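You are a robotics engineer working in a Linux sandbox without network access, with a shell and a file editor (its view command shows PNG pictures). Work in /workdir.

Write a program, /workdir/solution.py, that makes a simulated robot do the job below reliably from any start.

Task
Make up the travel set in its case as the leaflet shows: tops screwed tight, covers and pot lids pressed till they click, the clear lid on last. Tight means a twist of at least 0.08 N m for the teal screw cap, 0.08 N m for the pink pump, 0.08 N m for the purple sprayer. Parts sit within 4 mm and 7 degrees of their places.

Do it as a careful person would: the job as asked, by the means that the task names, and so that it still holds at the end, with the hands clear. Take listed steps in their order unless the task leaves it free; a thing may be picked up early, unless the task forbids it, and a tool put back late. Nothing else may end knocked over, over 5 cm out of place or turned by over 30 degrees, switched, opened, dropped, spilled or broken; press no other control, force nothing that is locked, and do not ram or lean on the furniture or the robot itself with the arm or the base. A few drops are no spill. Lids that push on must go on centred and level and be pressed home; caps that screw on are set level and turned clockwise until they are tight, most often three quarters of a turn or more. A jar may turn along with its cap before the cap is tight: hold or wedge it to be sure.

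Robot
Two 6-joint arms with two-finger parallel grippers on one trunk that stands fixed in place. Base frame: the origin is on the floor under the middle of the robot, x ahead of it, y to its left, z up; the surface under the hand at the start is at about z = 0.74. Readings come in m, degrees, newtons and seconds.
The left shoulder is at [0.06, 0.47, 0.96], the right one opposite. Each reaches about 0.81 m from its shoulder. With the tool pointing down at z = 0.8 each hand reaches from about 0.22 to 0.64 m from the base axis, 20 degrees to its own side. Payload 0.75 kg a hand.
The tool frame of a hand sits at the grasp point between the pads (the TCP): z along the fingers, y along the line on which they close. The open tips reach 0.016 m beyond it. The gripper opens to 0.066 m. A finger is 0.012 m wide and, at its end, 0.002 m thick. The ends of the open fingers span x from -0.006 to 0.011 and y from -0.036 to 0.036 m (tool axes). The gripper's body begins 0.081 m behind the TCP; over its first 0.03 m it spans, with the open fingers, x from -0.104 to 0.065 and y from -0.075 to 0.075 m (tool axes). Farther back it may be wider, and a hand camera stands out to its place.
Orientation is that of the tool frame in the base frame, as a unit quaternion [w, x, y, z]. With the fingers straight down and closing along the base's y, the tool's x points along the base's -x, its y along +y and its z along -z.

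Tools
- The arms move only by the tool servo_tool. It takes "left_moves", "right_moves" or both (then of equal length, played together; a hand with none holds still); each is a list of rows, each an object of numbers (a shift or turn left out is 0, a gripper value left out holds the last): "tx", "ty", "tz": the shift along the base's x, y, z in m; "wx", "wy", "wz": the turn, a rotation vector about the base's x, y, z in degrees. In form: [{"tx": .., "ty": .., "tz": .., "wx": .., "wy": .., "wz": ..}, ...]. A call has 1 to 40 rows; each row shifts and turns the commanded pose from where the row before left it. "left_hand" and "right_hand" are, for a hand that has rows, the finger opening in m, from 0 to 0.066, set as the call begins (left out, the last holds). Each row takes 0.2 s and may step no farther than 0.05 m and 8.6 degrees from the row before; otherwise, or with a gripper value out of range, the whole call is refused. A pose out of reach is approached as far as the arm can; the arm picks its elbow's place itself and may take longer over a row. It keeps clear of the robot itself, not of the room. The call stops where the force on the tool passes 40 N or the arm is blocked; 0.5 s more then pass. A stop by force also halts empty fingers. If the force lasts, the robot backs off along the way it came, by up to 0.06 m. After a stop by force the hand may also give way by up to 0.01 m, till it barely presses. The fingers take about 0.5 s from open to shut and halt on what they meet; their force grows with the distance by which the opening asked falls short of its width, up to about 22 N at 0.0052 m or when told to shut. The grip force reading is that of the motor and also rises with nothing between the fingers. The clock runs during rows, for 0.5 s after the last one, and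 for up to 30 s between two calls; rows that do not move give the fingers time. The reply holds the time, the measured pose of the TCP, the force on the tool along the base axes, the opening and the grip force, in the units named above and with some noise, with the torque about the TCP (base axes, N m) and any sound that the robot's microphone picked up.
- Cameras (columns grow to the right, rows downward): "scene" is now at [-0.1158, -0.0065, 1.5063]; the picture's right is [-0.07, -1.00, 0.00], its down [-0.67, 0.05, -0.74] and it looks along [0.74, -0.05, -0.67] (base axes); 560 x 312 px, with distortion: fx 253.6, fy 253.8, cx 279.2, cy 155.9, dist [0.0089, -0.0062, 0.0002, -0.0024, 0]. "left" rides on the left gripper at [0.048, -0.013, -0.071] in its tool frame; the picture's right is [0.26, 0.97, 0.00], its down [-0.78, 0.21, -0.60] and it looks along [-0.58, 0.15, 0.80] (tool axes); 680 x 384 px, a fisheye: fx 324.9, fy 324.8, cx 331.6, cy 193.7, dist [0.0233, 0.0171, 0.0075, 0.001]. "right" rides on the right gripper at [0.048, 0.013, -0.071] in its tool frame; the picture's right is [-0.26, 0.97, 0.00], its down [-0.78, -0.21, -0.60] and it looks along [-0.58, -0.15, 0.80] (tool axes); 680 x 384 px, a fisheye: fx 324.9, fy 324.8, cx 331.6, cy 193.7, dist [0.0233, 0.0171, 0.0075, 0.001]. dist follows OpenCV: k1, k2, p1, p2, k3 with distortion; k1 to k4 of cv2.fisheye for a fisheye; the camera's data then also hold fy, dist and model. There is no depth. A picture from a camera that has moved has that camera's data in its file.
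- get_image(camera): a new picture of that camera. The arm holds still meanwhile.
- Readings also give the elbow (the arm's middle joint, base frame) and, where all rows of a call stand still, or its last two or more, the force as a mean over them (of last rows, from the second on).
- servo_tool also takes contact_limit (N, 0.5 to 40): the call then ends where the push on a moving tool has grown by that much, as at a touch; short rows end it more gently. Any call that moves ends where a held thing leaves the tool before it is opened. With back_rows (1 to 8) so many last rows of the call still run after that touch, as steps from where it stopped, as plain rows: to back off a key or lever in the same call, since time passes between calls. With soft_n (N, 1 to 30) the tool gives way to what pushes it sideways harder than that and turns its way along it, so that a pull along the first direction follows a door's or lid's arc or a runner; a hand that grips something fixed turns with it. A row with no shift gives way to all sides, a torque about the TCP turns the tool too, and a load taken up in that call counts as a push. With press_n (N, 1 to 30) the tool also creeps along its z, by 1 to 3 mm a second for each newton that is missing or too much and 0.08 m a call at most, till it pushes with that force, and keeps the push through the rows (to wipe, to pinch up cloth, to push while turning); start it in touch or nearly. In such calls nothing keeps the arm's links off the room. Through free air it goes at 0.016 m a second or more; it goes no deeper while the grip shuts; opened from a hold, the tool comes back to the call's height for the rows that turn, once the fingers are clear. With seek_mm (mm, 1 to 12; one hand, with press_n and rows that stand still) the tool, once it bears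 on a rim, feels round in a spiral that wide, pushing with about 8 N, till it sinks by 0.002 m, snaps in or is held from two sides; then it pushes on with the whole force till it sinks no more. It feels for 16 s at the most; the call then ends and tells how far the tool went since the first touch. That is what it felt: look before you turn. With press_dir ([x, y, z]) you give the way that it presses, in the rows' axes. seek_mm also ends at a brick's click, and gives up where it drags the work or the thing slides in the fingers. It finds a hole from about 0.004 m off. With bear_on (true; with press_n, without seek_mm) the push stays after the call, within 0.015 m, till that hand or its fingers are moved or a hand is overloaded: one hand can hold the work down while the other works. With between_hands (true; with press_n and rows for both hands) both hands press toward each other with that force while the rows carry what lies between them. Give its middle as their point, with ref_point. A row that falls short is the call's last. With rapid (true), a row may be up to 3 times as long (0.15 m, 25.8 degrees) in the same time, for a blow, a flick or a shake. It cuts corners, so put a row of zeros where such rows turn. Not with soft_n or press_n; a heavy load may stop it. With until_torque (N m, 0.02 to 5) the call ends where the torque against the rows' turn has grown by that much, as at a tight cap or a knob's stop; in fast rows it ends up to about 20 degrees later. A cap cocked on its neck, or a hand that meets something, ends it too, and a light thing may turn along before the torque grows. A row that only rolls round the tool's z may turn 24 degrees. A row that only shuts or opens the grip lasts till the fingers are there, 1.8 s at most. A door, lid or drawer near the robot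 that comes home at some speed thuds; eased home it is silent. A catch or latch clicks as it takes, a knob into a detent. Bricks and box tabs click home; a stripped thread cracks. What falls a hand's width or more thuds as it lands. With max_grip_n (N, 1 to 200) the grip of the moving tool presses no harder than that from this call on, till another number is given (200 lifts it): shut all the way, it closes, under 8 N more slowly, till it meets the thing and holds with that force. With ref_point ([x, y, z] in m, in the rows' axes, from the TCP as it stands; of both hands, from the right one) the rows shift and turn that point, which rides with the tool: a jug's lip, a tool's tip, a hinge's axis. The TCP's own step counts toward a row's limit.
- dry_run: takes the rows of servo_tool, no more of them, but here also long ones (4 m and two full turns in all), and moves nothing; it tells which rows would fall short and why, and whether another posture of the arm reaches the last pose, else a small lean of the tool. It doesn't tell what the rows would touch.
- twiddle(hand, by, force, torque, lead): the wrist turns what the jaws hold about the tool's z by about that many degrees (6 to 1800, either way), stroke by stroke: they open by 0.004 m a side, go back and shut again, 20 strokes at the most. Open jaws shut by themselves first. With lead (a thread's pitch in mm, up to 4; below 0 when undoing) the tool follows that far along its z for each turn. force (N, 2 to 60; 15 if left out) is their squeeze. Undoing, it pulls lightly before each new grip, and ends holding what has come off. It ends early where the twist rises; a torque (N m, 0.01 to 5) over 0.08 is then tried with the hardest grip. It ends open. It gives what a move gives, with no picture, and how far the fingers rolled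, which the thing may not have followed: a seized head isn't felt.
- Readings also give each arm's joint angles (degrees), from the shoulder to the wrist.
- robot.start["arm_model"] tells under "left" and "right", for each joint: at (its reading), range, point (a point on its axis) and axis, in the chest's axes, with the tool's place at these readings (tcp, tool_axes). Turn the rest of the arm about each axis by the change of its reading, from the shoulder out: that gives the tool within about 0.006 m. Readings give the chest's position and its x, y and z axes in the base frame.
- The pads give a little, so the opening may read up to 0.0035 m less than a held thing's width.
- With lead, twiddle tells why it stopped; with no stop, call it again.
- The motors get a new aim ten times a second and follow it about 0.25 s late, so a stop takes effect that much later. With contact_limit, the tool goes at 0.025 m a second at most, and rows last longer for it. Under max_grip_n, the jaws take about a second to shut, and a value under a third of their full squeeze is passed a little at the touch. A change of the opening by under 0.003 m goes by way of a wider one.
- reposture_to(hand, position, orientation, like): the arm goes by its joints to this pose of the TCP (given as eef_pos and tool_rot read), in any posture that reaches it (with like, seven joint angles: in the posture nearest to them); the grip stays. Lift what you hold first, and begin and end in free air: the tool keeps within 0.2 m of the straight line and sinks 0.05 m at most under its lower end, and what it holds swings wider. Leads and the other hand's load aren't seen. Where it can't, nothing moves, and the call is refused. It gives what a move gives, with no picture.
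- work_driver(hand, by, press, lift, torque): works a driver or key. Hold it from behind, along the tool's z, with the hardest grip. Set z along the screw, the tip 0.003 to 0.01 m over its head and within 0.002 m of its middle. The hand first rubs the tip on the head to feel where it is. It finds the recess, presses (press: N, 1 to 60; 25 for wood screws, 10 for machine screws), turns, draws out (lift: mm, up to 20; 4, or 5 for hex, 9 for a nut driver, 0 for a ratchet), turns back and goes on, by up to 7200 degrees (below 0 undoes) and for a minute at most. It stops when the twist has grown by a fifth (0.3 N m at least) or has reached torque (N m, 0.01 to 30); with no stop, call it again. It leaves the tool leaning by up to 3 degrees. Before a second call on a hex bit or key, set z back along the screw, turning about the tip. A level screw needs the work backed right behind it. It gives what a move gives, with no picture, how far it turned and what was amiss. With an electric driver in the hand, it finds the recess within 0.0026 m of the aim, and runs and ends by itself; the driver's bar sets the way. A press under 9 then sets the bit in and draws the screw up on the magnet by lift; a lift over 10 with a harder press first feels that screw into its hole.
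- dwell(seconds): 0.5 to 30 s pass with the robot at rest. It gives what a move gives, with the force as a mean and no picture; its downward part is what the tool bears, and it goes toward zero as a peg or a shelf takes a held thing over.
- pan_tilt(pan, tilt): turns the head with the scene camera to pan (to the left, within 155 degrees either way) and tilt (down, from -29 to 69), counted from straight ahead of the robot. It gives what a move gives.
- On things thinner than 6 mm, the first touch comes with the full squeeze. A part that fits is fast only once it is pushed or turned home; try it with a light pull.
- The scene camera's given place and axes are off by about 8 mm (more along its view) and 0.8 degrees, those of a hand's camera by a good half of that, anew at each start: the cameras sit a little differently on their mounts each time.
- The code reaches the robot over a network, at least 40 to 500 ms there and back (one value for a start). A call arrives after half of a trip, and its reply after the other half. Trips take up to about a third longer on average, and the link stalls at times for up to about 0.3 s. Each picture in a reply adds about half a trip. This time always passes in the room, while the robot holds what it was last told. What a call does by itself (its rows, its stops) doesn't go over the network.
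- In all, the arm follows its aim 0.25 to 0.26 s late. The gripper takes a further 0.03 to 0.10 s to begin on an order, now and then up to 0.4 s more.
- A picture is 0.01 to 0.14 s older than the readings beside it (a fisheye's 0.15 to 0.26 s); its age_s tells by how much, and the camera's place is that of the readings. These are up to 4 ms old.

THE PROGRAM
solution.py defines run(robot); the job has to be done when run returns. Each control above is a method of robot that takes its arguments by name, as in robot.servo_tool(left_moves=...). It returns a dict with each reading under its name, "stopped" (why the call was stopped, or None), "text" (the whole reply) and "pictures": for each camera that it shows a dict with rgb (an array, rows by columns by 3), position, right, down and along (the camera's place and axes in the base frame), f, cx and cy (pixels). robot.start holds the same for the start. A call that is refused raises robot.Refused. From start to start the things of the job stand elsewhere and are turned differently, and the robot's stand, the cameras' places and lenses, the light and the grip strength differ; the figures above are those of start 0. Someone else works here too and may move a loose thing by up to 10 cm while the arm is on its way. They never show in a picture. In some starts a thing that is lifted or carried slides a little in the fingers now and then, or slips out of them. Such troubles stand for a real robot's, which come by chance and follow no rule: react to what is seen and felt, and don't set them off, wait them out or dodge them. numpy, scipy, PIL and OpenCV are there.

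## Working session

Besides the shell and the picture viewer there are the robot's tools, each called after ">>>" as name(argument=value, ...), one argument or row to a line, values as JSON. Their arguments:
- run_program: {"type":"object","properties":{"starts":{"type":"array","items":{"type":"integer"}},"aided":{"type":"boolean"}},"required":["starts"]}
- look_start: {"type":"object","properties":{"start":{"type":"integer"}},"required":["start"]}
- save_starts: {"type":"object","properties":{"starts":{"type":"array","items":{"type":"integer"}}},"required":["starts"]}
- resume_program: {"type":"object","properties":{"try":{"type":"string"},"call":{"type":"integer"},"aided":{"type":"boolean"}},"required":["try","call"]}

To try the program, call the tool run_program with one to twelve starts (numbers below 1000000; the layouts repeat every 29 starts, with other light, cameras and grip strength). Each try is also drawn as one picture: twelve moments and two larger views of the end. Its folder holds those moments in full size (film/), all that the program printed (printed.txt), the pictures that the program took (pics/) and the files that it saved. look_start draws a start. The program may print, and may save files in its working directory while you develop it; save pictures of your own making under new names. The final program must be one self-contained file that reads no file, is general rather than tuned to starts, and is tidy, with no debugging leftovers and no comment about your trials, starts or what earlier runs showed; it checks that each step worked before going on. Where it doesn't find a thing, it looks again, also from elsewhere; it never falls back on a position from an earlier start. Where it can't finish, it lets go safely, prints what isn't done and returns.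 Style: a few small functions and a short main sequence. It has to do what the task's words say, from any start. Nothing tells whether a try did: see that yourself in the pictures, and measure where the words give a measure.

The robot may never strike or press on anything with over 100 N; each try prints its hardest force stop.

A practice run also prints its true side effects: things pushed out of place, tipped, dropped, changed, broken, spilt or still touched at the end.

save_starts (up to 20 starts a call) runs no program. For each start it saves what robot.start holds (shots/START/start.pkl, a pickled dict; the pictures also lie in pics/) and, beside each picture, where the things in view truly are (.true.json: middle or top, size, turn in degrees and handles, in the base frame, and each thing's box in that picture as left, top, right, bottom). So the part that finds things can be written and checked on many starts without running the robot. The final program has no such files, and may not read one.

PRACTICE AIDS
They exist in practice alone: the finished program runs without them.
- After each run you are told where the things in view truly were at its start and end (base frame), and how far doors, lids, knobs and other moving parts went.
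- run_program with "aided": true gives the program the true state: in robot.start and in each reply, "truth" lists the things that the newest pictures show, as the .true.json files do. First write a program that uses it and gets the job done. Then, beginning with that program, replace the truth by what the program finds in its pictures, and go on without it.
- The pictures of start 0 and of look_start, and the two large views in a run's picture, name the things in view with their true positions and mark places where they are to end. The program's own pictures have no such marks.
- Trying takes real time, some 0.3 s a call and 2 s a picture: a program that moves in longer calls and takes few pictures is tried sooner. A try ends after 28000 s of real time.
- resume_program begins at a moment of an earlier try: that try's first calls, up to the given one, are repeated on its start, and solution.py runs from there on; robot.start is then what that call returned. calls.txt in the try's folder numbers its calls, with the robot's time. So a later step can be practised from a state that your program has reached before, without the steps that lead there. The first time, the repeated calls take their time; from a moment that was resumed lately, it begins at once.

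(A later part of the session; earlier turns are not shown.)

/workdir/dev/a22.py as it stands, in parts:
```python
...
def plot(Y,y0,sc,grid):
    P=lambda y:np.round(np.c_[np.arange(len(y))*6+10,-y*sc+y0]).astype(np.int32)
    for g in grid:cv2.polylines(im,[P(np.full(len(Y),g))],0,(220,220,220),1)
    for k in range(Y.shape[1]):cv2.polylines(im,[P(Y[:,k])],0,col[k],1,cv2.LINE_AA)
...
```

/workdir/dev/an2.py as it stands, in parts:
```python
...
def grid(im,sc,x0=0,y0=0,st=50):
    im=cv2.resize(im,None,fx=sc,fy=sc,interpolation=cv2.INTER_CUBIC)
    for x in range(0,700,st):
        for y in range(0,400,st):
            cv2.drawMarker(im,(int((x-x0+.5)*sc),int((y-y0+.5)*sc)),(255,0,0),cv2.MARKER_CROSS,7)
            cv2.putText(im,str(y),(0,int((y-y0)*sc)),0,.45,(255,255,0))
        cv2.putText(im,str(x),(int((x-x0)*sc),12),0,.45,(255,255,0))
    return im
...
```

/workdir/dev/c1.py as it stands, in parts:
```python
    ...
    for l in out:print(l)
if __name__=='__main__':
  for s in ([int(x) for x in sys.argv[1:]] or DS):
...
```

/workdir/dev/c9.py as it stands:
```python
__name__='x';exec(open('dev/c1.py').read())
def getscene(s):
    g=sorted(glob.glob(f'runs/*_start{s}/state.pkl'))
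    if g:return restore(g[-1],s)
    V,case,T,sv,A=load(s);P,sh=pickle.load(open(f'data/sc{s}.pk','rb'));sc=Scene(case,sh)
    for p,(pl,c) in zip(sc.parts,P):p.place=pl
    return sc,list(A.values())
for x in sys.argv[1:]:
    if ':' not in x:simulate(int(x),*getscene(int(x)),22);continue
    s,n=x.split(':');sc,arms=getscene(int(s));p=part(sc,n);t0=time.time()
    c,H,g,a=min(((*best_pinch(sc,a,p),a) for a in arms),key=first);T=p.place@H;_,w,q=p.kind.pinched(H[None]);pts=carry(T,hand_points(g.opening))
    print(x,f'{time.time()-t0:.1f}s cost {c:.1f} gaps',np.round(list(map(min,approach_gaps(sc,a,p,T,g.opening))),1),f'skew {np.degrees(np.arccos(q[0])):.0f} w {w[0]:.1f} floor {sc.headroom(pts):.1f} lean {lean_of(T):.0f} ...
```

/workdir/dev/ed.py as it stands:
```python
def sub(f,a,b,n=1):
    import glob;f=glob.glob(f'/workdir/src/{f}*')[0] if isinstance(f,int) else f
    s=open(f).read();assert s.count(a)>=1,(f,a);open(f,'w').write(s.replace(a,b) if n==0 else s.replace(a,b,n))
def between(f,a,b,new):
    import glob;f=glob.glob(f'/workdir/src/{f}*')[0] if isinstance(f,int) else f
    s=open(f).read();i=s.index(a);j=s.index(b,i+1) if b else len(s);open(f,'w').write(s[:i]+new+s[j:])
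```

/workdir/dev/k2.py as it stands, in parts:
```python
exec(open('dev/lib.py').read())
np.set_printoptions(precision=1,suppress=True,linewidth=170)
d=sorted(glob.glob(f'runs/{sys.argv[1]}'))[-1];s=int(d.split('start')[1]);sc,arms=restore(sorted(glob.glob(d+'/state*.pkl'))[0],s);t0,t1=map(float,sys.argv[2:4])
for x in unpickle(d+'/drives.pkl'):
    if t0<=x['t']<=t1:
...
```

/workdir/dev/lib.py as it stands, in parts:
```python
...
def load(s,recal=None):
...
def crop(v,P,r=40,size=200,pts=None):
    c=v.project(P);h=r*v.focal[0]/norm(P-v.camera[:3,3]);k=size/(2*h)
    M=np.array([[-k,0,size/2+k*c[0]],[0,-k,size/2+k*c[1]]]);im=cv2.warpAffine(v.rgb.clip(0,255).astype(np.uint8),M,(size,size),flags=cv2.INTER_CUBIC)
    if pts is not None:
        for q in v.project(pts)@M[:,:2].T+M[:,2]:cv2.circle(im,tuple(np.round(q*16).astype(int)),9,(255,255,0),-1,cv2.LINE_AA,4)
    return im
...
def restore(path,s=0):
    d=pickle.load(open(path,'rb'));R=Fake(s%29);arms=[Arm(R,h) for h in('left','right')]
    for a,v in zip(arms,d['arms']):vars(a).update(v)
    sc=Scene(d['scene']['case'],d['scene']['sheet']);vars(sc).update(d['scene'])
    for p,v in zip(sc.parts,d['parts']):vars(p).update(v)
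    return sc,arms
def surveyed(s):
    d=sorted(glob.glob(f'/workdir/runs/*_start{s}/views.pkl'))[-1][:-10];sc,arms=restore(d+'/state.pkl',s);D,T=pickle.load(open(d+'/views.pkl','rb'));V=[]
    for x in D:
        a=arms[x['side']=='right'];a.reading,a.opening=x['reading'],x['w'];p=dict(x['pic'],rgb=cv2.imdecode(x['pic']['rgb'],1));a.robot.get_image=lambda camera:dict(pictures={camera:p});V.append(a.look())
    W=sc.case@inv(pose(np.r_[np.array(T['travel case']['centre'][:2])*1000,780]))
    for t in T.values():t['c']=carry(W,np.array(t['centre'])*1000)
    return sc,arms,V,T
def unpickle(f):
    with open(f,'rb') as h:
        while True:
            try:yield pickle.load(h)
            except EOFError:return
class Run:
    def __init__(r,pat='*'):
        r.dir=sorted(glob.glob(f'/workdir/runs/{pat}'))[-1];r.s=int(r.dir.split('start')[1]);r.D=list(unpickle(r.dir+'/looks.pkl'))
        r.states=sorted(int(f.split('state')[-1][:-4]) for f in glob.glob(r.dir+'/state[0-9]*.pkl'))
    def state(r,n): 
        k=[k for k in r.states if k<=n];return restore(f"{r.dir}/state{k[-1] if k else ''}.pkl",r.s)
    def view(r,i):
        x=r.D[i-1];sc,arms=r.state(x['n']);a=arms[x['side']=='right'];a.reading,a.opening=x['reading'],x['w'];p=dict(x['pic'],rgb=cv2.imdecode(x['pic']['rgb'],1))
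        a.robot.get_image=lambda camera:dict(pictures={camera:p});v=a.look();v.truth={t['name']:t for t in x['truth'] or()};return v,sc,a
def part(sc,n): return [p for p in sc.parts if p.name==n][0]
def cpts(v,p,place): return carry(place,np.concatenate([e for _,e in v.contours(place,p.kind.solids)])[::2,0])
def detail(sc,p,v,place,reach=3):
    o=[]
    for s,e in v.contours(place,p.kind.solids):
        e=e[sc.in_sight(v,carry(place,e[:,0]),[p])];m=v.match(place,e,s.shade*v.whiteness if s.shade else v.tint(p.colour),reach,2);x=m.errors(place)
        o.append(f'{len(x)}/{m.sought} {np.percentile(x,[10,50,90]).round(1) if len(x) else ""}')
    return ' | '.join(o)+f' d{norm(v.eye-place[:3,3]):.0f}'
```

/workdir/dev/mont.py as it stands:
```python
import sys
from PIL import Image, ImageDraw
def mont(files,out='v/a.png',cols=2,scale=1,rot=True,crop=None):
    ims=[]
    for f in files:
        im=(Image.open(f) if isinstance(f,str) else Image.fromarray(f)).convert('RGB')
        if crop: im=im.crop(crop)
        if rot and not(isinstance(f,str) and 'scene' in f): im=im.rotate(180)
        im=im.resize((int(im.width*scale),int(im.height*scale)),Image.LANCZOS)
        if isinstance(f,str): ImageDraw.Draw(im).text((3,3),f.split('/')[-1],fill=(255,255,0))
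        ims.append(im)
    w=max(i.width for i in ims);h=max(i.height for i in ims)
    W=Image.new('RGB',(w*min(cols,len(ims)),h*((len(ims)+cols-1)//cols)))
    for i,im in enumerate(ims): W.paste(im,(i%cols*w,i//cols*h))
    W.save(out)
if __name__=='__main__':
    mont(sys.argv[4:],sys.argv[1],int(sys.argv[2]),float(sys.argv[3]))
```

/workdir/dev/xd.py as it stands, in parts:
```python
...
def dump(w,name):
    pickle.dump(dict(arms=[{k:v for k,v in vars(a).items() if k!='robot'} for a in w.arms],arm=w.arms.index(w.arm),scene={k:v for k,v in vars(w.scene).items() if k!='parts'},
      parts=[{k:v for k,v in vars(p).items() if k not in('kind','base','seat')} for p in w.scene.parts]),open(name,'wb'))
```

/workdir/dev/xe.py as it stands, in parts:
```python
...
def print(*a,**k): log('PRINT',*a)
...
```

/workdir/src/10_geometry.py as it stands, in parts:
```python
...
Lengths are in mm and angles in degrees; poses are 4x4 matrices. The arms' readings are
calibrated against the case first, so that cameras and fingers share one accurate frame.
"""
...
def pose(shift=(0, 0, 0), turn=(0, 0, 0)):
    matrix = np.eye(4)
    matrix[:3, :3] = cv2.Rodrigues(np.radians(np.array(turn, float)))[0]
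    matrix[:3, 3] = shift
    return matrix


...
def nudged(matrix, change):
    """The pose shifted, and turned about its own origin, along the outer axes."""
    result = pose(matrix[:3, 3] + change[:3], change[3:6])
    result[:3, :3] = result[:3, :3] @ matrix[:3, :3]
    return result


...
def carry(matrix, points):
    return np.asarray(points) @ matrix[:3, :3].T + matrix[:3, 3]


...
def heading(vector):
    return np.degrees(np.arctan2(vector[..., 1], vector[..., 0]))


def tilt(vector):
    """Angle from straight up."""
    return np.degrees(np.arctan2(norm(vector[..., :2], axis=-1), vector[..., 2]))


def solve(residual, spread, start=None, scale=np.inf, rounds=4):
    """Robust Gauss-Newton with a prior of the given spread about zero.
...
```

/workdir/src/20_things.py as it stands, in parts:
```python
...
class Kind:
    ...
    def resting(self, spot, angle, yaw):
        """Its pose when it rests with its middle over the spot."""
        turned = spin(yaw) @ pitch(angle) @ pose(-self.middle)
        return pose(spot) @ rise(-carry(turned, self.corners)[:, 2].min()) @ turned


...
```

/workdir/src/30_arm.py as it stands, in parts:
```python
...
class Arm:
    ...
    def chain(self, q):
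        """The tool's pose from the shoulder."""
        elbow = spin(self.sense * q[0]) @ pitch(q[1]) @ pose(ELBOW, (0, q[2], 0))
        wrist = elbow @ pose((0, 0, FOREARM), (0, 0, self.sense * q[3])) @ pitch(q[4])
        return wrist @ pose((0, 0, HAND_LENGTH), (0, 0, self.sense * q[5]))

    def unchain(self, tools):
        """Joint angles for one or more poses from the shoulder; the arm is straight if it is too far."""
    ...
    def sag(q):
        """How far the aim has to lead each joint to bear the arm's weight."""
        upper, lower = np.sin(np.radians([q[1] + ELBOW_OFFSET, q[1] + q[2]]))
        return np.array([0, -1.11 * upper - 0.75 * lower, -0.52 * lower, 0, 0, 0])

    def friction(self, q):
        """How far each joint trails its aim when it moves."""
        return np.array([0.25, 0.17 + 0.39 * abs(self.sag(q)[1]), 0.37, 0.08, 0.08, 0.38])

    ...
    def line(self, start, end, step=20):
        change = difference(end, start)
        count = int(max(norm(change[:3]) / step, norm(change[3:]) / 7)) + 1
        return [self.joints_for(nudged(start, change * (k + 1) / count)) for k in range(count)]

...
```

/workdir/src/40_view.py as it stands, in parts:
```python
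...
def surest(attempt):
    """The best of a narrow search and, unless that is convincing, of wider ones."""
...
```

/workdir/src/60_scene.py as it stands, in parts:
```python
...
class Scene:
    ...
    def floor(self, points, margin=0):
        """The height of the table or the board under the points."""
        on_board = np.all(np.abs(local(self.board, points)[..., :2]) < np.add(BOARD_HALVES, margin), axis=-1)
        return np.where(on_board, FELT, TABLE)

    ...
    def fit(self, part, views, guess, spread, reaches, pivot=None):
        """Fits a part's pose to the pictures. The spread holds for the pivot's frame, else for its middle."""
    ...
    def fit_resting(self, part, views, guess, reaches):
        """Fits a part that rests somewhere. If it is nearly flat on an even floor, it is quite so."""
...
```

```bash
cd /workdir; cat > dev/k3.py <<'E'
exec(open('dev/lib.py').read())
def segments(pat):
  for d in sorted(glob.glob(f'runs/{pat}')):
    s=int(d.split('start')[1]);sc,arms=restore(d+'/state.pkl',s);D=list(unpickle(d+'/drives.pkl'))
    for a in arms:
        X=[x for x in D if x['side']==a.side];seg=[];sh=np.zeros(3);R=np.eye(3)
        for x in X+[None]:
            if x is None or x['stopped']:
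                if len(seg)>25:yield s,a,seg
                seg=[];sh=np.zeros(3);R=np.eye(3);continue
            path=[]
            for c in x['calls']:
                for r in c[a.side+'_moves']:
                    sh=sh+1000*np.array([r['tx'],r['ty'],r['tz']]);R=pose(turn=(r['wx'],r['wy'],r['wz']))[:3,:3]@R;path.append((sh,R))
            if not path:continue
            x['path']=path;x['who']=[b for b in x['by'] if b not in('move','mv','g','glide')][0];seg.append(x)
def cmd(C0,p):
    T=pose(C0[:3,3]+p[0]);T[:3,:3]=p[1]@C0[:3,:3];return T
if __name__=='__main__':
  import matplotlib;matplotlib.use('Agg');import matplotlib.pyplot as plt
  OUT=[]
  for s,a,seg in segments('033*'):
    x=seg[len(seg)//2];T=a.chain(x['aim']);C0=pose(T[:3,3]-x['path'][-1][0]);C0[:3,:3]=x['path'][-1][1].T@T[:3,:3]
    Q=np.array([x['reading'] for x in seg]);TR=np.array([x['trail'] for x in seg]);M=np.r_[np.zeros((1,6)),np.diff(Q,axis=0)]
    free=np.array([x['who'] in('travel','calibrate','pick','insert','settle') for x in seg]);S=np.array([a.sag(q+a.offsets) for q in Q]);F=np.array([a.friction(q+a.offsets) for q in Q])
    def E(p):return a.unchain(np.array([cmd(nudged(C0,p[:6]),x['path'][-1]) for x in seg]))-Q-S*(1+p[12])
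    m=free[:,None]&(np.abs(TR)==1)&(M*TR>0.5)
    p,e,_=solve(lambda p:(E(p)-(F+p[6:12])*TR)[m]/0.1,[10]*3+[3]*3+[.3]*6+[.3],scale=2)
    r=E(p)-(F+p[6:12])*TR
    print(s,a.side[0],len(seg),'C',p[:6].round(1),'df',p[6:12],'sag',p[12].round(2),'mad',np.array([np.median(np.abs(r[m[:,j],j])) for j in range(6)]))
    OUT.append((s,a.side,E(p),M,free,Q,[x['who'] for x in seg],nudged(C0,p[:6]),p))
  pickle.dump(OUT,open('dev/k3.pkl','wb'))
  fig,ax=plt.subplots(2,3,figsize=(13,7))
  for j in range(6):
    for s,h,E_,M,free,*_ in OUT:ax.flat[j].plot(np.arcsinh(M[free,j]/0.1),E_[free,j],'.',ms=2,color=f'C{s}')
    ax.flat[j].set_ylim(-1.3,1.3);ax.flat[j].grid()
  plt.tight_layout();plt.savefig('v/a.png',dpi=90)
E
python -c "import matplotlib" && python dev/k3.py; cat v/plan.txt
```

```text
0 [538.  72.] 15s 18 moves
1 [498.  16.] 19s 16 moves
  purple bottle 4s: L50 a120 l30>30 s0.9>0.0 c27 @335,-41,t90 | R50 a-50 l40>50 s0.0>0.0 c17 @358,-304,t0 | R50 a-30 l30>30 s0.0>0.3 c7
  pink pump 7s: R0 a95 l28>28 s1.9>0.0 c26 @331,-89,t90 | R10 a70 l20>70 s0.0>0.5 c13 | screw l 102 l30
  purple sprayer 3s: R10 a-100 l16>5 s1.2>0.0 c24 @338,-296,t105 | R10 a60 l45>60 s0.3>0.2 c14 | screw r 120 l30
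  pink cover: missing
2 [502.  20.] 9s 15 moves
3 [490.  20.] 9s 15 moves
4 [482. 132.] 14s 15 moves
  pink pump 6s: R10 a120 l30>20 s0.0>1.5 c27 @322,124,t105 | L10 a70 l35>70 s0.4>0.7 c14 | screw l 162 l20
5 [514.  32.] 15s 16 moves
  purple sprayer 3s: R0 a-6 l38>38 s0.2>0.0 c25 @345,70,t90 | L10 a-60 l30>60 s0.2>0.2 c14 | screw r 126 l40
6 [486.  68.] 25s 19 moves
  rescue purple sprayer:  L0 a-110 l30>30 s2.0>0.0 c32 @327,40,t106
  teal screw cap 9s: R0 a39 l18>18 s0.7>0.0 c28 @364,-169,t26 | R11 a-40 l14>40 s0.0>2.5 c17 @326,188,t0 | L11 a10 l10>10 s0.0>0.0 c7 | screw l 162 l20
7 [498. 144.] 16s 18 moves
  teal screw cap 6s: R0 a-22 l27>27 s2.6>0.0 c28 @438,-36,t0 | L11 a10 l10>10 s0.9>0.0 c8 | screw l 162 l0
  pink pump 3s: R0 a72 l23>23 s0.2>0.0 c33 @436,-27,t90 | L10 a110 l20>5 s0.0>0.0 c22 @338,312,t105 | L10 a70 l35>70 s0.0>0.7 c14 | screw l 162 l0
8 [510.  20.] 31s 18 moves
  purple bottle 7s: L50 a90 l0>0 s0.0>0.0 c24 @393,243,t90 | L50 a-40 l50>40 s0.5>0.0 c17 @370,-0,t0 | R50 a-30 l30>30 s0.0>0.2 c7
  pink pump 3s: R0 a-11 l38>38 s1.2>0.0 c25 @372,9,t90 | R10 a60 l30>60 s0.9>0.1 c13 | screw l 102 l30
9 [498. 112.] 18s 15 moves
  pink pump 10s: R0 a-19 l10>10 s3.4>0.0 c32 @382,-80,t90 | R10 a-60 l30>60 s1.8>1.6 c18 | screw l 162 l20
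Traceback (most recent call last):
  File "/workdir/dev/c9.py", line 9, in <module>
    if ':' not in x:simulate(int(x),*getscene(int(x)),22);continue
                                     ~~~~~~~~^^^^^^^^
  File "/workdir/dev/c9.py", line 5, in getscene
    V,case,T,sv,A=load(s);P,sh=pickle.load(open(f'data/sc{s}.pk','rb'));sc=Scene(case,sh)
                  ~~~~^^^
  File "<string>", line 15, in load
FileNotFoundError: [Errno 2] No such file or directory: '/workdir/data/10.pkl'Traceback (most recent call last):
  File "<string>", line 1, in <module>
    import matplotlib
ModuleNotFoundError: No module named 'matplotlib'
```

```bash
cd /workdir; (OMP_NUM_THREADS=1 python dev/c9.py 13 14 16 18 21 25 > v/plan2.txt 2>&1 &) ; python - <<'E'
exec(open('dev/ed.py').read())
f='dev/k3.py'
sub(f,"  import matplotlib;matplotlib.use('Agg');import matplotlib.pyplot as plt\n","")
between(f,"  fig,ax=plt",None,'''  ims=[]
  for j in range(6):
    im=np.full((330,400,3),255,np.uint8)
    for y in np.arange(-1,1.1,.25):cv2.line(im,(0,int(165-y*150)),(400,int(165-y*150)),(200,200,200) if y else (0,0,0))
    for m in(-10,-1,-.1,0,.1,1,10):u=int(200+np.arcsinh(m/.1)*28);cv2.line(im,(u,0),(u,330),(200,200,200))
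    for s,h,E_,M,free,*_ in OUT:
        for u,v in zip(np.arcsinh(M[free,j]/0.1),E_[free,j]):cv2.circle(im,(int(200+28*u),int(165-150*v)),1,{2:(255,0,0),3:(0,160,0),4:(0,0,255),6:(200,150,0),7:(200,0,200),9:(0,160,200)}[s],-1)
    ims.append(im)
  mont(ims,'v/a.png',3,1,False)
''')
E
OMP_NUM_THREADS=1 python dev/k3.py
```

```text
2 l 149 C [ 1.  -0.6  0.4  0.   0.1  0. ] df [ 0.01  0.01  0.08  0.09 -0.08 -0.01] sag -0.05 mad [0.1  0.12 0.24 0.14 0.21 0.17]
2 l 62 C [ 1.4  3.2 -1.4  0.4  0.3  0.4] df [ 0.32  0.11 -0.15  0.26 -0.37 -0.06] sag -0.17 mad [0.38 0.06 0.66 0.06 0.19 0.27]
2 l 92 C [ 0.3  0.1  0.7 -0.1  0.3 -0.2] df [-0.02  0.01  0.02  0.09 -0.05 -0.04] sag -0.1 mad [0.13 0.08 0.17 0.1  0.14 0.14]
2 r 132 C [ 0.5  0.7 -2.4 -0.  -0.   0.2] df [ 0.02  0.09  0.08  0.11 -0.02 -0.06] sag -0.01 mad [0.14 0.08 0.22 0.12 0.25 0.25]
2 r 132 C [ 0.7  0.7 -1.7 -0.  -0.1  0. ] df [ 0.07  0.15  0.1  -0.02  0.   -0.18] sag -0.05 mad [0.08 0.11 0.18 0.19 0.14 0.09]
3 l 179 C [-0.3 -0.8 -0.8  0.1  0.1  0.3] df [ 0.05  0.03  0.08 -0.03 -0.02 -0.1 ] sag -0.08 mad [0.13 0.13 0.24 0.13 0.15 0.2 ]
3 l 65 C [-0.2 -0.2  0.7  0.2  0.  -0.1] df [-0.   -0.08 -0.06  0.09 -0.1  -0.18] sag -0.01 mad [0.15 0.02 0.08 0.03 0.09 0.1 ]
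3 l 109 C [-2.1 -3.9 -2.   0.4  0.2  0.5] df [ 0.05  0.13  0.2   0.15  0.1  -0.12] sag -0.06 mad [0.14 0.14 0.17 0.24 0.16 0.12]
3 r 129 C [-1.3 -0.1 -1.9  0.3  0.  -0.1] df [-0.08 -0.07 -0.07  0.11 -0.02 -0.  ] sag -0.23 mad [0.13 0.2  0.58 0.26 0.2  0.24]
3 r 112 C [ 2.5 -0.4  0.2  0.2  0.2 -0. ] df [ 0.    0.06  0.07  0.06 -0.02 -0.06] sag 0.01 mad [0.08 0.13 0.22 0.23 0.17 0.18]
4 l 148 C [ 0.8 -0.3 -0.5  0.1  0.1  0. ] df [ 0.06  0.02 -0.02  0.07 -0.02 -0.07] sag -0.08 mad [0.18 0.18 0.22 0.15 0.16 0.14]
4 l 40 C [-1.5 -0.8 -3.8  0.4 -0.1 -0.1] df [-0.12  0.18  0.26  0.04  0.03 -0.  ] sag -0.24 mad [0.01 0.13 0.08 0.07 0.04 0.05]
4 l 100 C [ 0.1 -2.1  0.   0.1 -0.2 -0.5] df [-0.26  0.08 -0.37 -0.05  0.   -0.  ] sag -0.25 mad [0.09 0.13 0.03 0.09 0.03 0.11]
4 l 165 C [ 0.4  0.5 -1.5  0.1 -0.2 -0.1] df [-0.01  0.01  0.01  0.08  0.05 -0.05] sag -0.1 mad [0.12 0.08 0.19 0.1  0.16 0.15]
4 r 245 C [ 1.9 -1.7  0.4 -0.2  0.   0.2] df [ 0.01 -0.07  0.02  0.11  0.07 -0.06] sag -0.11 mad [0.11 0.15 0.35 0.25 0.22 0.2 ]
6 l 166 C [ 1.3  0.8 -0.7  0.2 -0.1 -0.1] df [-0.02  0.03  0.01  0.11 -0.02 -0.1 ] sag -0.07 mad [0.12 0.13 0.19 0.12 0.13 0.14]
6 l 46 C [-1.7  0.2 -2.5  0.5  0.4 -0.3] df [ 0.04  0.05  0.11  0.23 -0.05 -0.01] sag -0.13 mad [0.03 0.03 0.02 0.05 0.07 0.  ]
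6 l 144 C [-3.6 -2.6 -0.9  0.2  0.3 -0.5] df [-0.03  0.07  0.03  0.17 -0.   -0.1 ] sag 0.01 mad [0.07 0.09 0.11 0.21 0.23 0.1 ]
6 r 112 C [ 1.  -1.7 -1.2 -0.3  0.1  0.2] df [-0.05 -0.08 -0.06  0.09  0.06 -0.08] sag -0.13 mad [0.15 0.1  0.17 0.16 0.15 0.16]
6 r 57 C [ 1.   0.5 -0.1 -0.2  0.1  0. ] df [ 0.02  0.03  0.06  0.16 -0.05  0.07] sag -0.03 mad [0.06 0.08 0.09 0.2  0.15 0.09]
7 l 166 C [-0.9 -1.   0.3  0.1 -0.   0.2] df [ 0.08  0.1   0.03 -0.02  0.03 -0.13] sag -0.02 mad [0.16 0.13 0.21 0.19 0.17 0.2 ]
7 l 158 C [-2.2 -1.3 -2.  -0.1  0.4 -0.2] df [-0.04  0.08  0.1   0.04 -0.04 -0.12] sag -0.05 mad [0.12 0.13 0.32 0.09 0.15 0.16]
7 r 47 C [-0.6  0.4 -0.8 -0.1 -0.1  0.2] df [-0.04  0.08  0.14  0.08 -0.04  0.  ] sag -0.03 mad [0.13 0.2  0.28 0.15 0.2  0.29]
9 l 142 C [ 0.1 -0.4 -0.3  0.  -0.1  0. ] df [-0.06  0.03  0.08  0.02 -0.03 -0.11] sag -0.05 mad [0.12 0.16 0.23 0.21 0.22 0.17]
9 l 54 C [-2.3 -1.3 -2.8  0.2  0.  -0.7] df [-0.09  0.3   0.69  0.18  0.28 -0.03] sag -0.17 mad [0.14 0.12 0.43 0.02 0.21 0.23]
9 l 229 C [-0.3 -1.4 -0.4 -0.5 -0.   0.1] df [-0.05  0.05  0.17 -0.01  0.01 -0.05] sag -0.04 mad [0.11 0.13 0.25 0.13 0.18 0.15]
9 r 86 C [ 0.6 -0.4 -0.2 -0.1 -0.1 -0. ] df [-0.12  0.04  0.09  0.13 -0.01 -0.05] sag -0.07 mad [0.09 0.17 0.21 0.21 0.2  0.19]
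```

View /workdir/v/a.png

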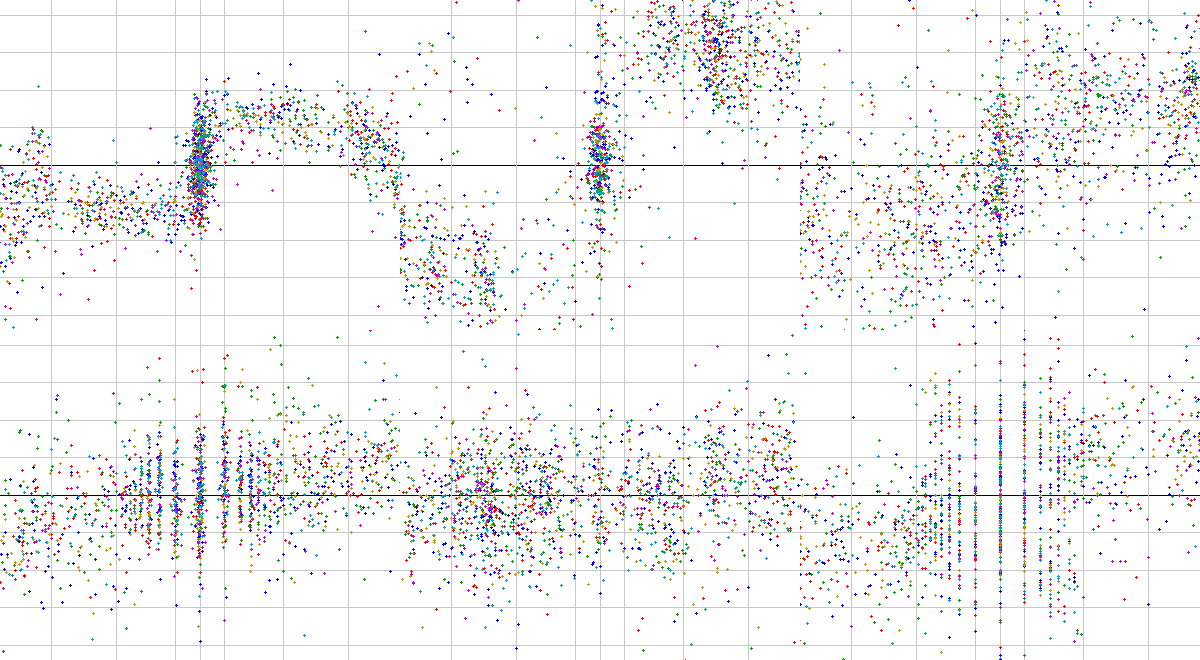

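```bash
cd /workdir; cat > dev/k4.py <<'E'
__name__='x';exec(open('dev/k3.py').read())
Z=[];S=[];n=0
for s,a,seg in segments('033*'):
    for p,x in zip(seg,seg[1:]):
        da=x['aim']-p['aim'];dq=x['reading']-p['reading'];mv=norm(x['path'][-1][0]-p['path'][-1][0])
        if mv==0 and x['who']=='insert':Z.append(dq)
        if x['who']=='settle' and p['who']=='settle' and not x['trail'][:3].any() and not p['trail'][:3].any():S.append(np.r_[da,dq])
print(np.array(Z)[:8]);S=np.array(S);print(len(S));print(S[:25,3:])
print(np.std(S[:,6:]-S[:,:6],axis=0));print(np.corrcoef((S[:,6:]-S[:,:6]).T))
E
OMP_NUM_THREADS=1 python dev/k4.py
```

```text
[[-0.01  0.01  0.02  0.01  0.03 -0.1 ]
 [-0.    0.05 -0.1  -0.    0.03  0.  ]
 [-0.01  0.02  0.01 -0.01 -0.   -0.1 ]
 [-0.01  0.01  0.03  0.1  -0.08 -0.1 ]
 [-0.01  0.15  0.01  0.1  -0.01 -0.1 ]
 [ 0.01  0.04 -0.02  0.    0.01  0.  ]
 [-0.   -0.    0.07  0.   -0.02  0.  ]
 [ 0.01  0.02  0.01 -0.    0.    0.  ]]
191
[[-0.16  0.16  0.78  0.01 -0.01  0.02 -0.3   0.12  0.2 ]
 [-0.18 -0.04  0.78  0.   -0.01 -0.16 -0.   -0.36 -0.2 ]
 [ 0.03 -0.41  0.75 -0.01 -0.02 -0.    0.1  -0.5  -0.3 ]
 [ 0.23 -0.24 -0.79 -0.    0.01 -0.01  0.2  -0.42  0.1 ]
 [-0.23 -0.36  0.9  -0.01  0.01  0.1  -0.5  -0.9   0.4 ]
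 [ 0.24  0.5  -0.96  0.01 -0.04 -0.14  0.4   1.07 -0.4 ]
 [-0.24 -0.45  0.92 -0.02 -0.01 -0.18 -0.3  -0.77  0.3 ]
 [-0.19  0.41  0.86 -0.01 -0.03  0.06 -0.    0.58 -0.3 ]
 [ 0.08  0.09  0.78  0.   -0.01  0.    0.1   0.01 -0.1 ]
 [-0.    0.1  -0.69  0.04  0.02  0.01  0.19  0.19  0.1 ]
 [-0.02  0.27  0.85 -0.   -0.08  0.06 -0.2   0.66  0.3 ]
 [ 0.25 -0.1   0.5  -0.   -0.01 -0.04  0.48 -0.04 -0.5 ]
 [-0.35  0.33  0.95 -0.03 -0.02  0.    0.3   0.21 -0.3 ]
 [-0.35  0.11 -0.59  0.02  0.    0.   -0.7   0.1   0.7 ]
 [-0.11 -0.55 -0.73  0.02  0.02  0.09 -0.29 -1.22  0.5 ]
 [-0.04 -0.31  0.83 -0.    0.04 -0.15 -0.29 -0.67  0.4 ]
 [ 0.32  0.58 -0.94  0.01 -0.05  0.06  0.3   0.99 -0.3 ]
 [-0.06 -0.51  0.86 -0.04  0.02 -0.04  0.12 -0.36  0.1 ]
 [ 0.18 -0.12 -0.78  0.    0.02 -0.02 -0.   -0.52 -0.1 ]
 [ 0.17  0.44  0.67 -0.02 -0.04  0.2   0.2   0.12  0.1 ]
 [-0.18  0.5   0.96  0.02  0.01  0.    0.2   0.6  -0.2 ]
 [ 0.2  -0.23  0.76  0.    0.03 -0.1   0.2  -0.31  0.1 ]
 [-0.04  0.26 -0.79 -0.   -0.03  0.14 -0.2  -0.25  0.3 ]
 [ 0.18  0.28  0.67 -0.01  0.01 -0.01  0.4   0.89 -0.4 ]
 [-0.27 -0.6  -0.6  -0.01 -0.   -0.01 -0.21 -0.71 -0.2 ]]
[0.02 0.02 0.14 0.17 0.25 0.84]
[[ 1.   -0.   -0.13 -0.05  0.12  0.09]
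 [-0.    1.   -0.28 -0.1  -0.1  -0.04]
 [-0.13 -0.28  1.    0.05 -0.37  0.  ]
 [-0.05 -0.1   0.05  1.    0.08 -0.18]
 [ 0.12 -0.1  -0.37  0.08  1.    0.02]
 [ 0.09 -0.04  0.   -0.18  0.02  1.  ]]
```

```bash
cd /workdir; cat > dev/k5.py <<'E'
__name__='x';exec(open('dev/k3.py').read())
import collections
OUT=pickle.load(open('dev/k3.pkl','rb'));G=collections.defaultdict(list)
for (s,a,seg),(_,_,E,M,free,Q,who,C0,p) in zip(segments('033*'),OUT):
    for k in range(1,len(seg)):
        rows=[r for c in seg[k]['calls'] for r in c[a.side+'_moves']];z=sum(not any(r.values()) for r in rows);n=len(rows)-z
        G[who[k],min(n,4),z].append(np.r_[E[k,3:5],E[k,3:5]-E[k-1,3:5],E[k-1,4]])
for k,v in sorted(G.items()):
    v=np.array(v)
    if len(v)>15:print(k,len(v),'std',v.std(axis=0)[:4],'corr5 %.2f'%np.corrcoef(v[:,1],v[:,4])[0,1])
E
OMP_NUM_THREADS=1 python dev/k5.py; cat v/plan2.txt
```

```text
('calibrate', 4, 2) 95 std [0.4  0.4  0.58 0.55] corr5 0.03
('grip', 0, 1) 368 std [0.27 0.46 0.18 0.33] corr5 0.75
('insert', 0, 1) 30 std [0.48 0.19 0.04 0.03] corr5 0.99
('insert', 1, 0) 80 std [0.31 0.27 0.29 0.27] corr5 0.51
('insert', 3, 2) 87 std [0.31 0.28 0.31 0.34] corr5 0.31
('pick', 2, 0) 85 std [0.3  0.32 0.29 0.38] corr5 0.15
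('pick', 2, 2) 40 std [0.3  0.3  0.26 0.32] corr5 0.32
('pick', 3, 0) 173 std [0.27 0.33 0.26 0.37] corr5 0.28
('pick', 3, 2) 47 std [0.32 0.23 0.29 0.36] corr5 0.18
('press', 1, 0) 30 std [0.29 0.31 0.39 0.32] corr5 0.50
('release', 1, 0) 80 std [0.26 0.26 0.34 0.41] corr5 0.04
('release', 2, 2) 50 std [0.23 0.28 0.19 0.39] corr5 0.27
('release', 3, 0) 101 std [0.23 0.34 0.22 0.36] corr5 0.48
('release', 3, 2) 51 std [0.18 0.32 0.2  0.35] corr5 0.41
('screw', 1, 0) 166 std [0.28 0.62 0.21 0.5 ] corr5 0.65
('screw', 4, 0) 98 std [0.28 0.7  0.42 0.78] corr5 0.08
('screw', 4, 2) 83 std [0.26 0.33 0.51 0.77] corr5 -0.06
('set_down', 2, 0) 28 std [0.3  0.25 0.17 0.17] corr5 0.83
('settle', 1, 0) 135 std [0.3  0.34 0.18 0.34] corr5 0.54
('settle', 2, 0) 374 std [0.27 0.26 0.21 0.28] corr5 0.47
('sink', 1, 0) 129 std [0.49 0.3  0.13 0.18] corr5 0.82
('sink', 2, 0) 246 std [0.46 0.25 0.15 0.15] corr5 0.82
('sink', 3, 0) 40 std [0.34 0.22 0.16 0.3 ] corr5 0.23
('sink', 4, 0) 123 std [0.28 0.25 0.22 0.27] corr5 0.44
('travel', 4, 0) 66 std [0.23 0.22 0.41 0.38] corr5 0.12
('travel', 4, 2) 336 std [0.29 0.31 0.34 0.39] corr5 0.13
('wiggle', 4, 12) 34 std [0.24 0.34 0.38 0.41] corr5 0.14
13 [490.  12.] 12s 15 moves
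  purple sprayer 4s: R0 a93 l24>24 s0.0>0.0 c24 @326,-16,t90 | L10 a60 l30>60 s0.0>0.2 c13 | screw r 120 l30
14 [474.  28.] 34s 17 moves
  purple bottle 17s: L0 a90 l43>43 s0.0>0.7 c38 @363,15,t90 | R77 a90 l14>30 s0.0>0.0 c27 @394,-324,t90 | R50 a50 l40>50 s0.0>0.0 c10
  pink pump 7s: R0 a-89 l20>20 s0.0>0.0 c24 @321,43,t90 | L10 a-60 l30>60 s1.3>0.2 c14 | screw l 102 l30
16 [434.  60.] 48s 20 moves
  purple bottle 8s: L50 a90 l0>0 s0.5>0.0 c24 @294,272,t90 | L50 a50 l40>50 s0.0>0.2 c17 @294,60,t0 | L50 a20 l20>20 s0.3>0.5 c7
  pink pump 4s: R0 a-73 l1>1 s0.0>0.0 c23 @414,-211,t90 | R10 a-50 l40>50 s0.2>0.0 c12 | screw l 162 l20
  purple sprayer 7s: R0 a170 l27>27 s0.2>0.0 c25 @266,76,t90 | L10 a-60 l30>60 s0.1>0.8 c14 | screw r 126 l30
18 [514.  80.] 21s 17 moves
  teal screw cap 3s: R0 a-28 l7>7 s1.2>0.0 c23 @415,-96,t26 | L11 a50 l30>50 s0.5>0.0 c11 | screw l 162 l10
  yellow pot 6s: L0 a-18 l21>21 s2.4>0.0 c23 @354,-80,t0 | L26 a20 l20>20 s0.0>0.0 c10
21 [490. 168.] 22s 17 moves
25 [530.  28.] 10s 16 moves
  purple bottle 3s: L50 a-90 l0>0 s0.0>0.0 c26 @413,231,t90 | R77 a-50 l40>50 s1.5>0.0 c19
```

```bash
cd /workdir; cat > dev/k6.py <<'E'
exec(open('dev/lib.py').read())
r=Run('033_start4');ims=[]
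for n,I in(('pink pump',(70,71)),('purple sprayer',(84,85))):
    V=[r.view(i)[0] for i in I];sc=r.view(I[0])[1];p=part(sc,n);print(n,tilt(p.place[:,2]),p.middle)
    for vs in (V[:1],V):
      f=surest(lambda reaches:sc.fit_resting(p,vs,p.place,reaches));print(' free',tilt(f.place[:,2]),f.share,f.count)
      for ang in(89,105):
        m=carry(f.place,p.kind.middle);g=p.kind.resting(np.r_[m[:2],sc.floor(m)],ang,heading(f.place[:,2]))
        h=surest(lambda reaches:sc.fit(p,vs,g,(8,8,.01,.01,.01,10),reaches));print(' ',ang,h.share,h.count,detail(sc,p,vs[-1],h.place))
        ims.append(crop(vs[-1],p.middle,60,300,cpts(vs[-1],p,h.place)))
mont(ims,'v/a.png',4,1,False)
E
python dev/k6.py
```

```text
pink pump 104.19857461551081 [ 400.5  -212.19  758.63]
 free 89.9999733649416 0.8984375 115
  89 0.904 113 74/74 [-0.9 -0.4  0.5] | 0/0  | 19/24 [-0.8  0.8  2.6] | 27/28 [-0.4 -0.3 -0.2] d179
  105 0.9636363636363636 159 71/72 [0.  0.5 1.6] | 5/6 [0.6 0.6 0.8] | 30/33 [-0.2  0.2  0.9] | 54/54 [-0.1 -0.   0.4] d173
 free 105.04151460368394 0.9054441260744985 316
  89 0.8763636363636363 241 71/72 [-1.4 -0.6  0.7] | 4/4 [-2.6 -1.9 -1.3] | 29/31 [-1.4  1.   2.8] | 43/44 [-1.1 -0.2  0.9] d126
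  105 0.9715909090909091 342 72/72 [-0.4  0.7  1.6] | 15/15 [0.5 1.3 2.5] | 39/39 [-0.3  0.7  1.7] | 61/61 [-0.2  0.3  0.8] d121
purple sprayer 110.61417673614757 [ 305.66 -259.22  757.37]
 free 114.36404932060081 0.8894472361809045 177
  89 0.8578947368421053 163 57/72 [-0.3  0.4  2.3] | 23/25 [0.5 0.9 2.3] | 45/47 [0.2 0.9 2. ] | 46/46 [-0.4 -0.3  0. ] d173
  105 0.9195979899497487 183 73/73 [-0.   0.9  1.5] | 34/34 [-0.7  0.5  1.3] | 51/51 [-2.7  0.3  1.2] | 42/42 [-0.3 -0.   0.2] d169
 free 113.73007421805539 0.8822055137844611 352
  89 0.8170731707317073 335 51/73 [-0.7  0.1  1.8] | 20/31 [0.7 1.2 2.3] | 45/51 [0.5 1.3 2. ] | 65/66 [-0.9 -0.4  0.1] d132
  105 0.8880778588807786 365 72/72 [-0.1  0.8  1.6] | 36/36 [0.  0.7 1.6] | 35/51 [0.2 0.6 2.4] | 54/54 [-0.3 -0.   0.2] d127
```

View /workdir/v/a.png

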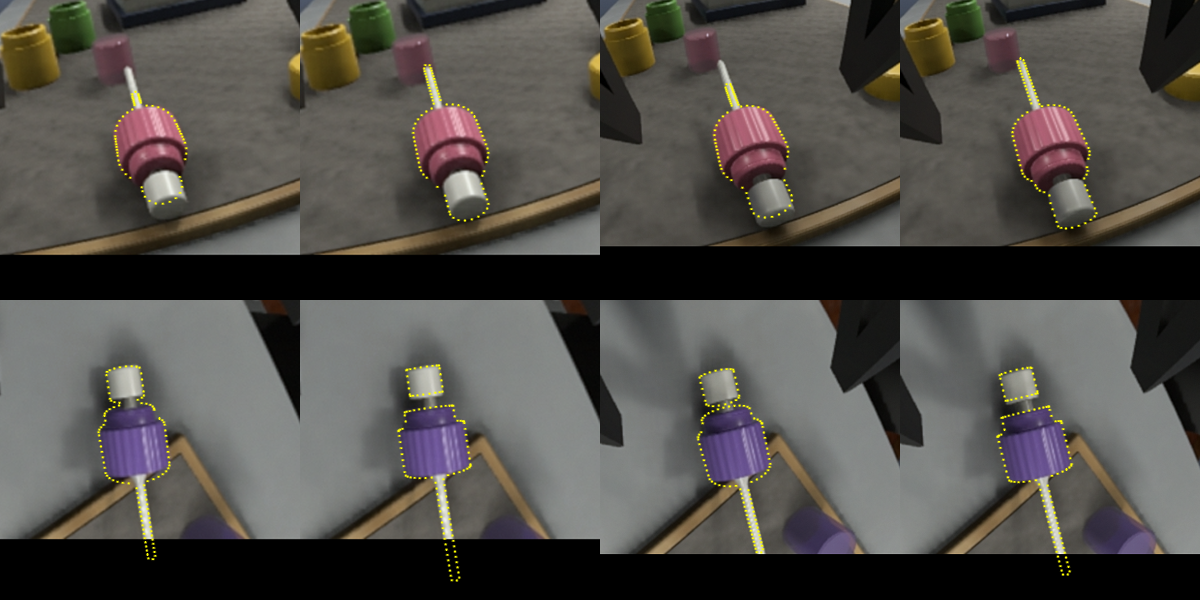

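```bash
cd /workdir; awk '$1>=425 && $1<=572' runs/033_start9/log.txt | grep -v sight_seat | sed -E 's/ +/ /g' | cut -c1-170; for s in 2 3 4 6 7 9; do echo -n "$s: "; grep -E "stroke|find_case_again" runs/033_start$s/log.txt | sed -E 's/.* +(-?[0-9]+)\.[0-9 ]*\] w.*/\1/; s/.*find_case.*/|/' | tr '\n' ' '; echo; done; cat runs/033_start*/log.txt | grep '!!' | sed -E 's/^[0-9]+ +!! //; s/[0-9.]+/N/g' | sort | uniq -c | sort -rn | cut -c1-220
```

```text
425 check_hold #66 [-0.4 -0. 0.7 0. -1.1 -0.1] 0.76/69 w24.4 ERR [ 1.7 -0.7 0.1] t1/2
430 sink True [ 0.5 -0. 6.4 0.6 0.3 0. ]
435 == purple sprayer call 277
455 stroke [ 1.4 0.9 -0.9 -0.1 -0.5 -144.2] w24.5
476 stroke [ 1.8 1.1 -1.1 0.6 -0.3 -143.3] w24.4
495 stroke [ 2.4 3.2 -3.3 -0. 0.5 -143.7] w23.8
512 stroke [ 2.3 3.8 -1.2 0.5 -0.1 -143.7] w23.6
531 stroke [ 1.4 2.5 -0.7 0.2 0.1 -143.4] w24.5
542 !! stopped in row 3 (left hand): the torque grew by the amount asked; the commanded pose is now the measured one
542 stroke [ 0.4 1.1 3.1 0.1 -0.2 -5.5] w24.7
548 PRINT purple sprayer: the purple sprayer does not screw on
548 == purple sprayer call 340
555 !! stopped in row 3 (left hand): the torque grew by the amount asked; the commanded pose is now the measured one
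555 stroke [ -1.1 2.3 3.3 -0.1 -0.1 -12. ] w24.7
563 !! stopped in row 3 (left hand): the torque grew by the amount asked; the commanded pose is now the measured one
563 stroke [ 1. 0.9 3.1 -0.7 -0.1 -8. ] w24.5
568 find_case_again 
570 SKIPPED pink cover
570 == purple cover call 359
570 pick purple cover L17 a20 l20>20 c10
2: -144 -144 -144 -144 -143 -4 -6 | -108 -107 -108 -108 -108 -108 -72 -4 | -132 -132 -132 -132 -132 -65 -13 | 
3: -150 -150 -150 -150 -116 -7 | -102 -102 -102 -101 -101 -101 -102 -15 -10 | -119 -120 -119 -120 -120 -119 -3 -7 | 
4: -161 -162 -162 -162 -67 -12 | -162 -162 -161 -162 -82 -6 | -53 -54 -53 -54 -53 -53 -53 -53 -54 -53 -54 -53 -54 -21 -14 | 
6: -161 -162 -161 -162 -78 -3 | -138 -137 -138 -138 -138 -27 -8 | -90 -90 -90 -90 -90 -90 -90 -89 -4 | 
7: -161 -161 -162 -162 -73 -5 | 
9: -161 -162 -161 -162 -68 -10 | -144 -143 -143 -143 -143 -5 -12 -8 | 
     25 stopped in row N (left hand): the torque grew by the amount asked; the commanded pose is now the measured one
     21 heard: snap
      6 stopped in row N (right hand): the torque grew by the amount asked; the commanded pose is now the measured one
```

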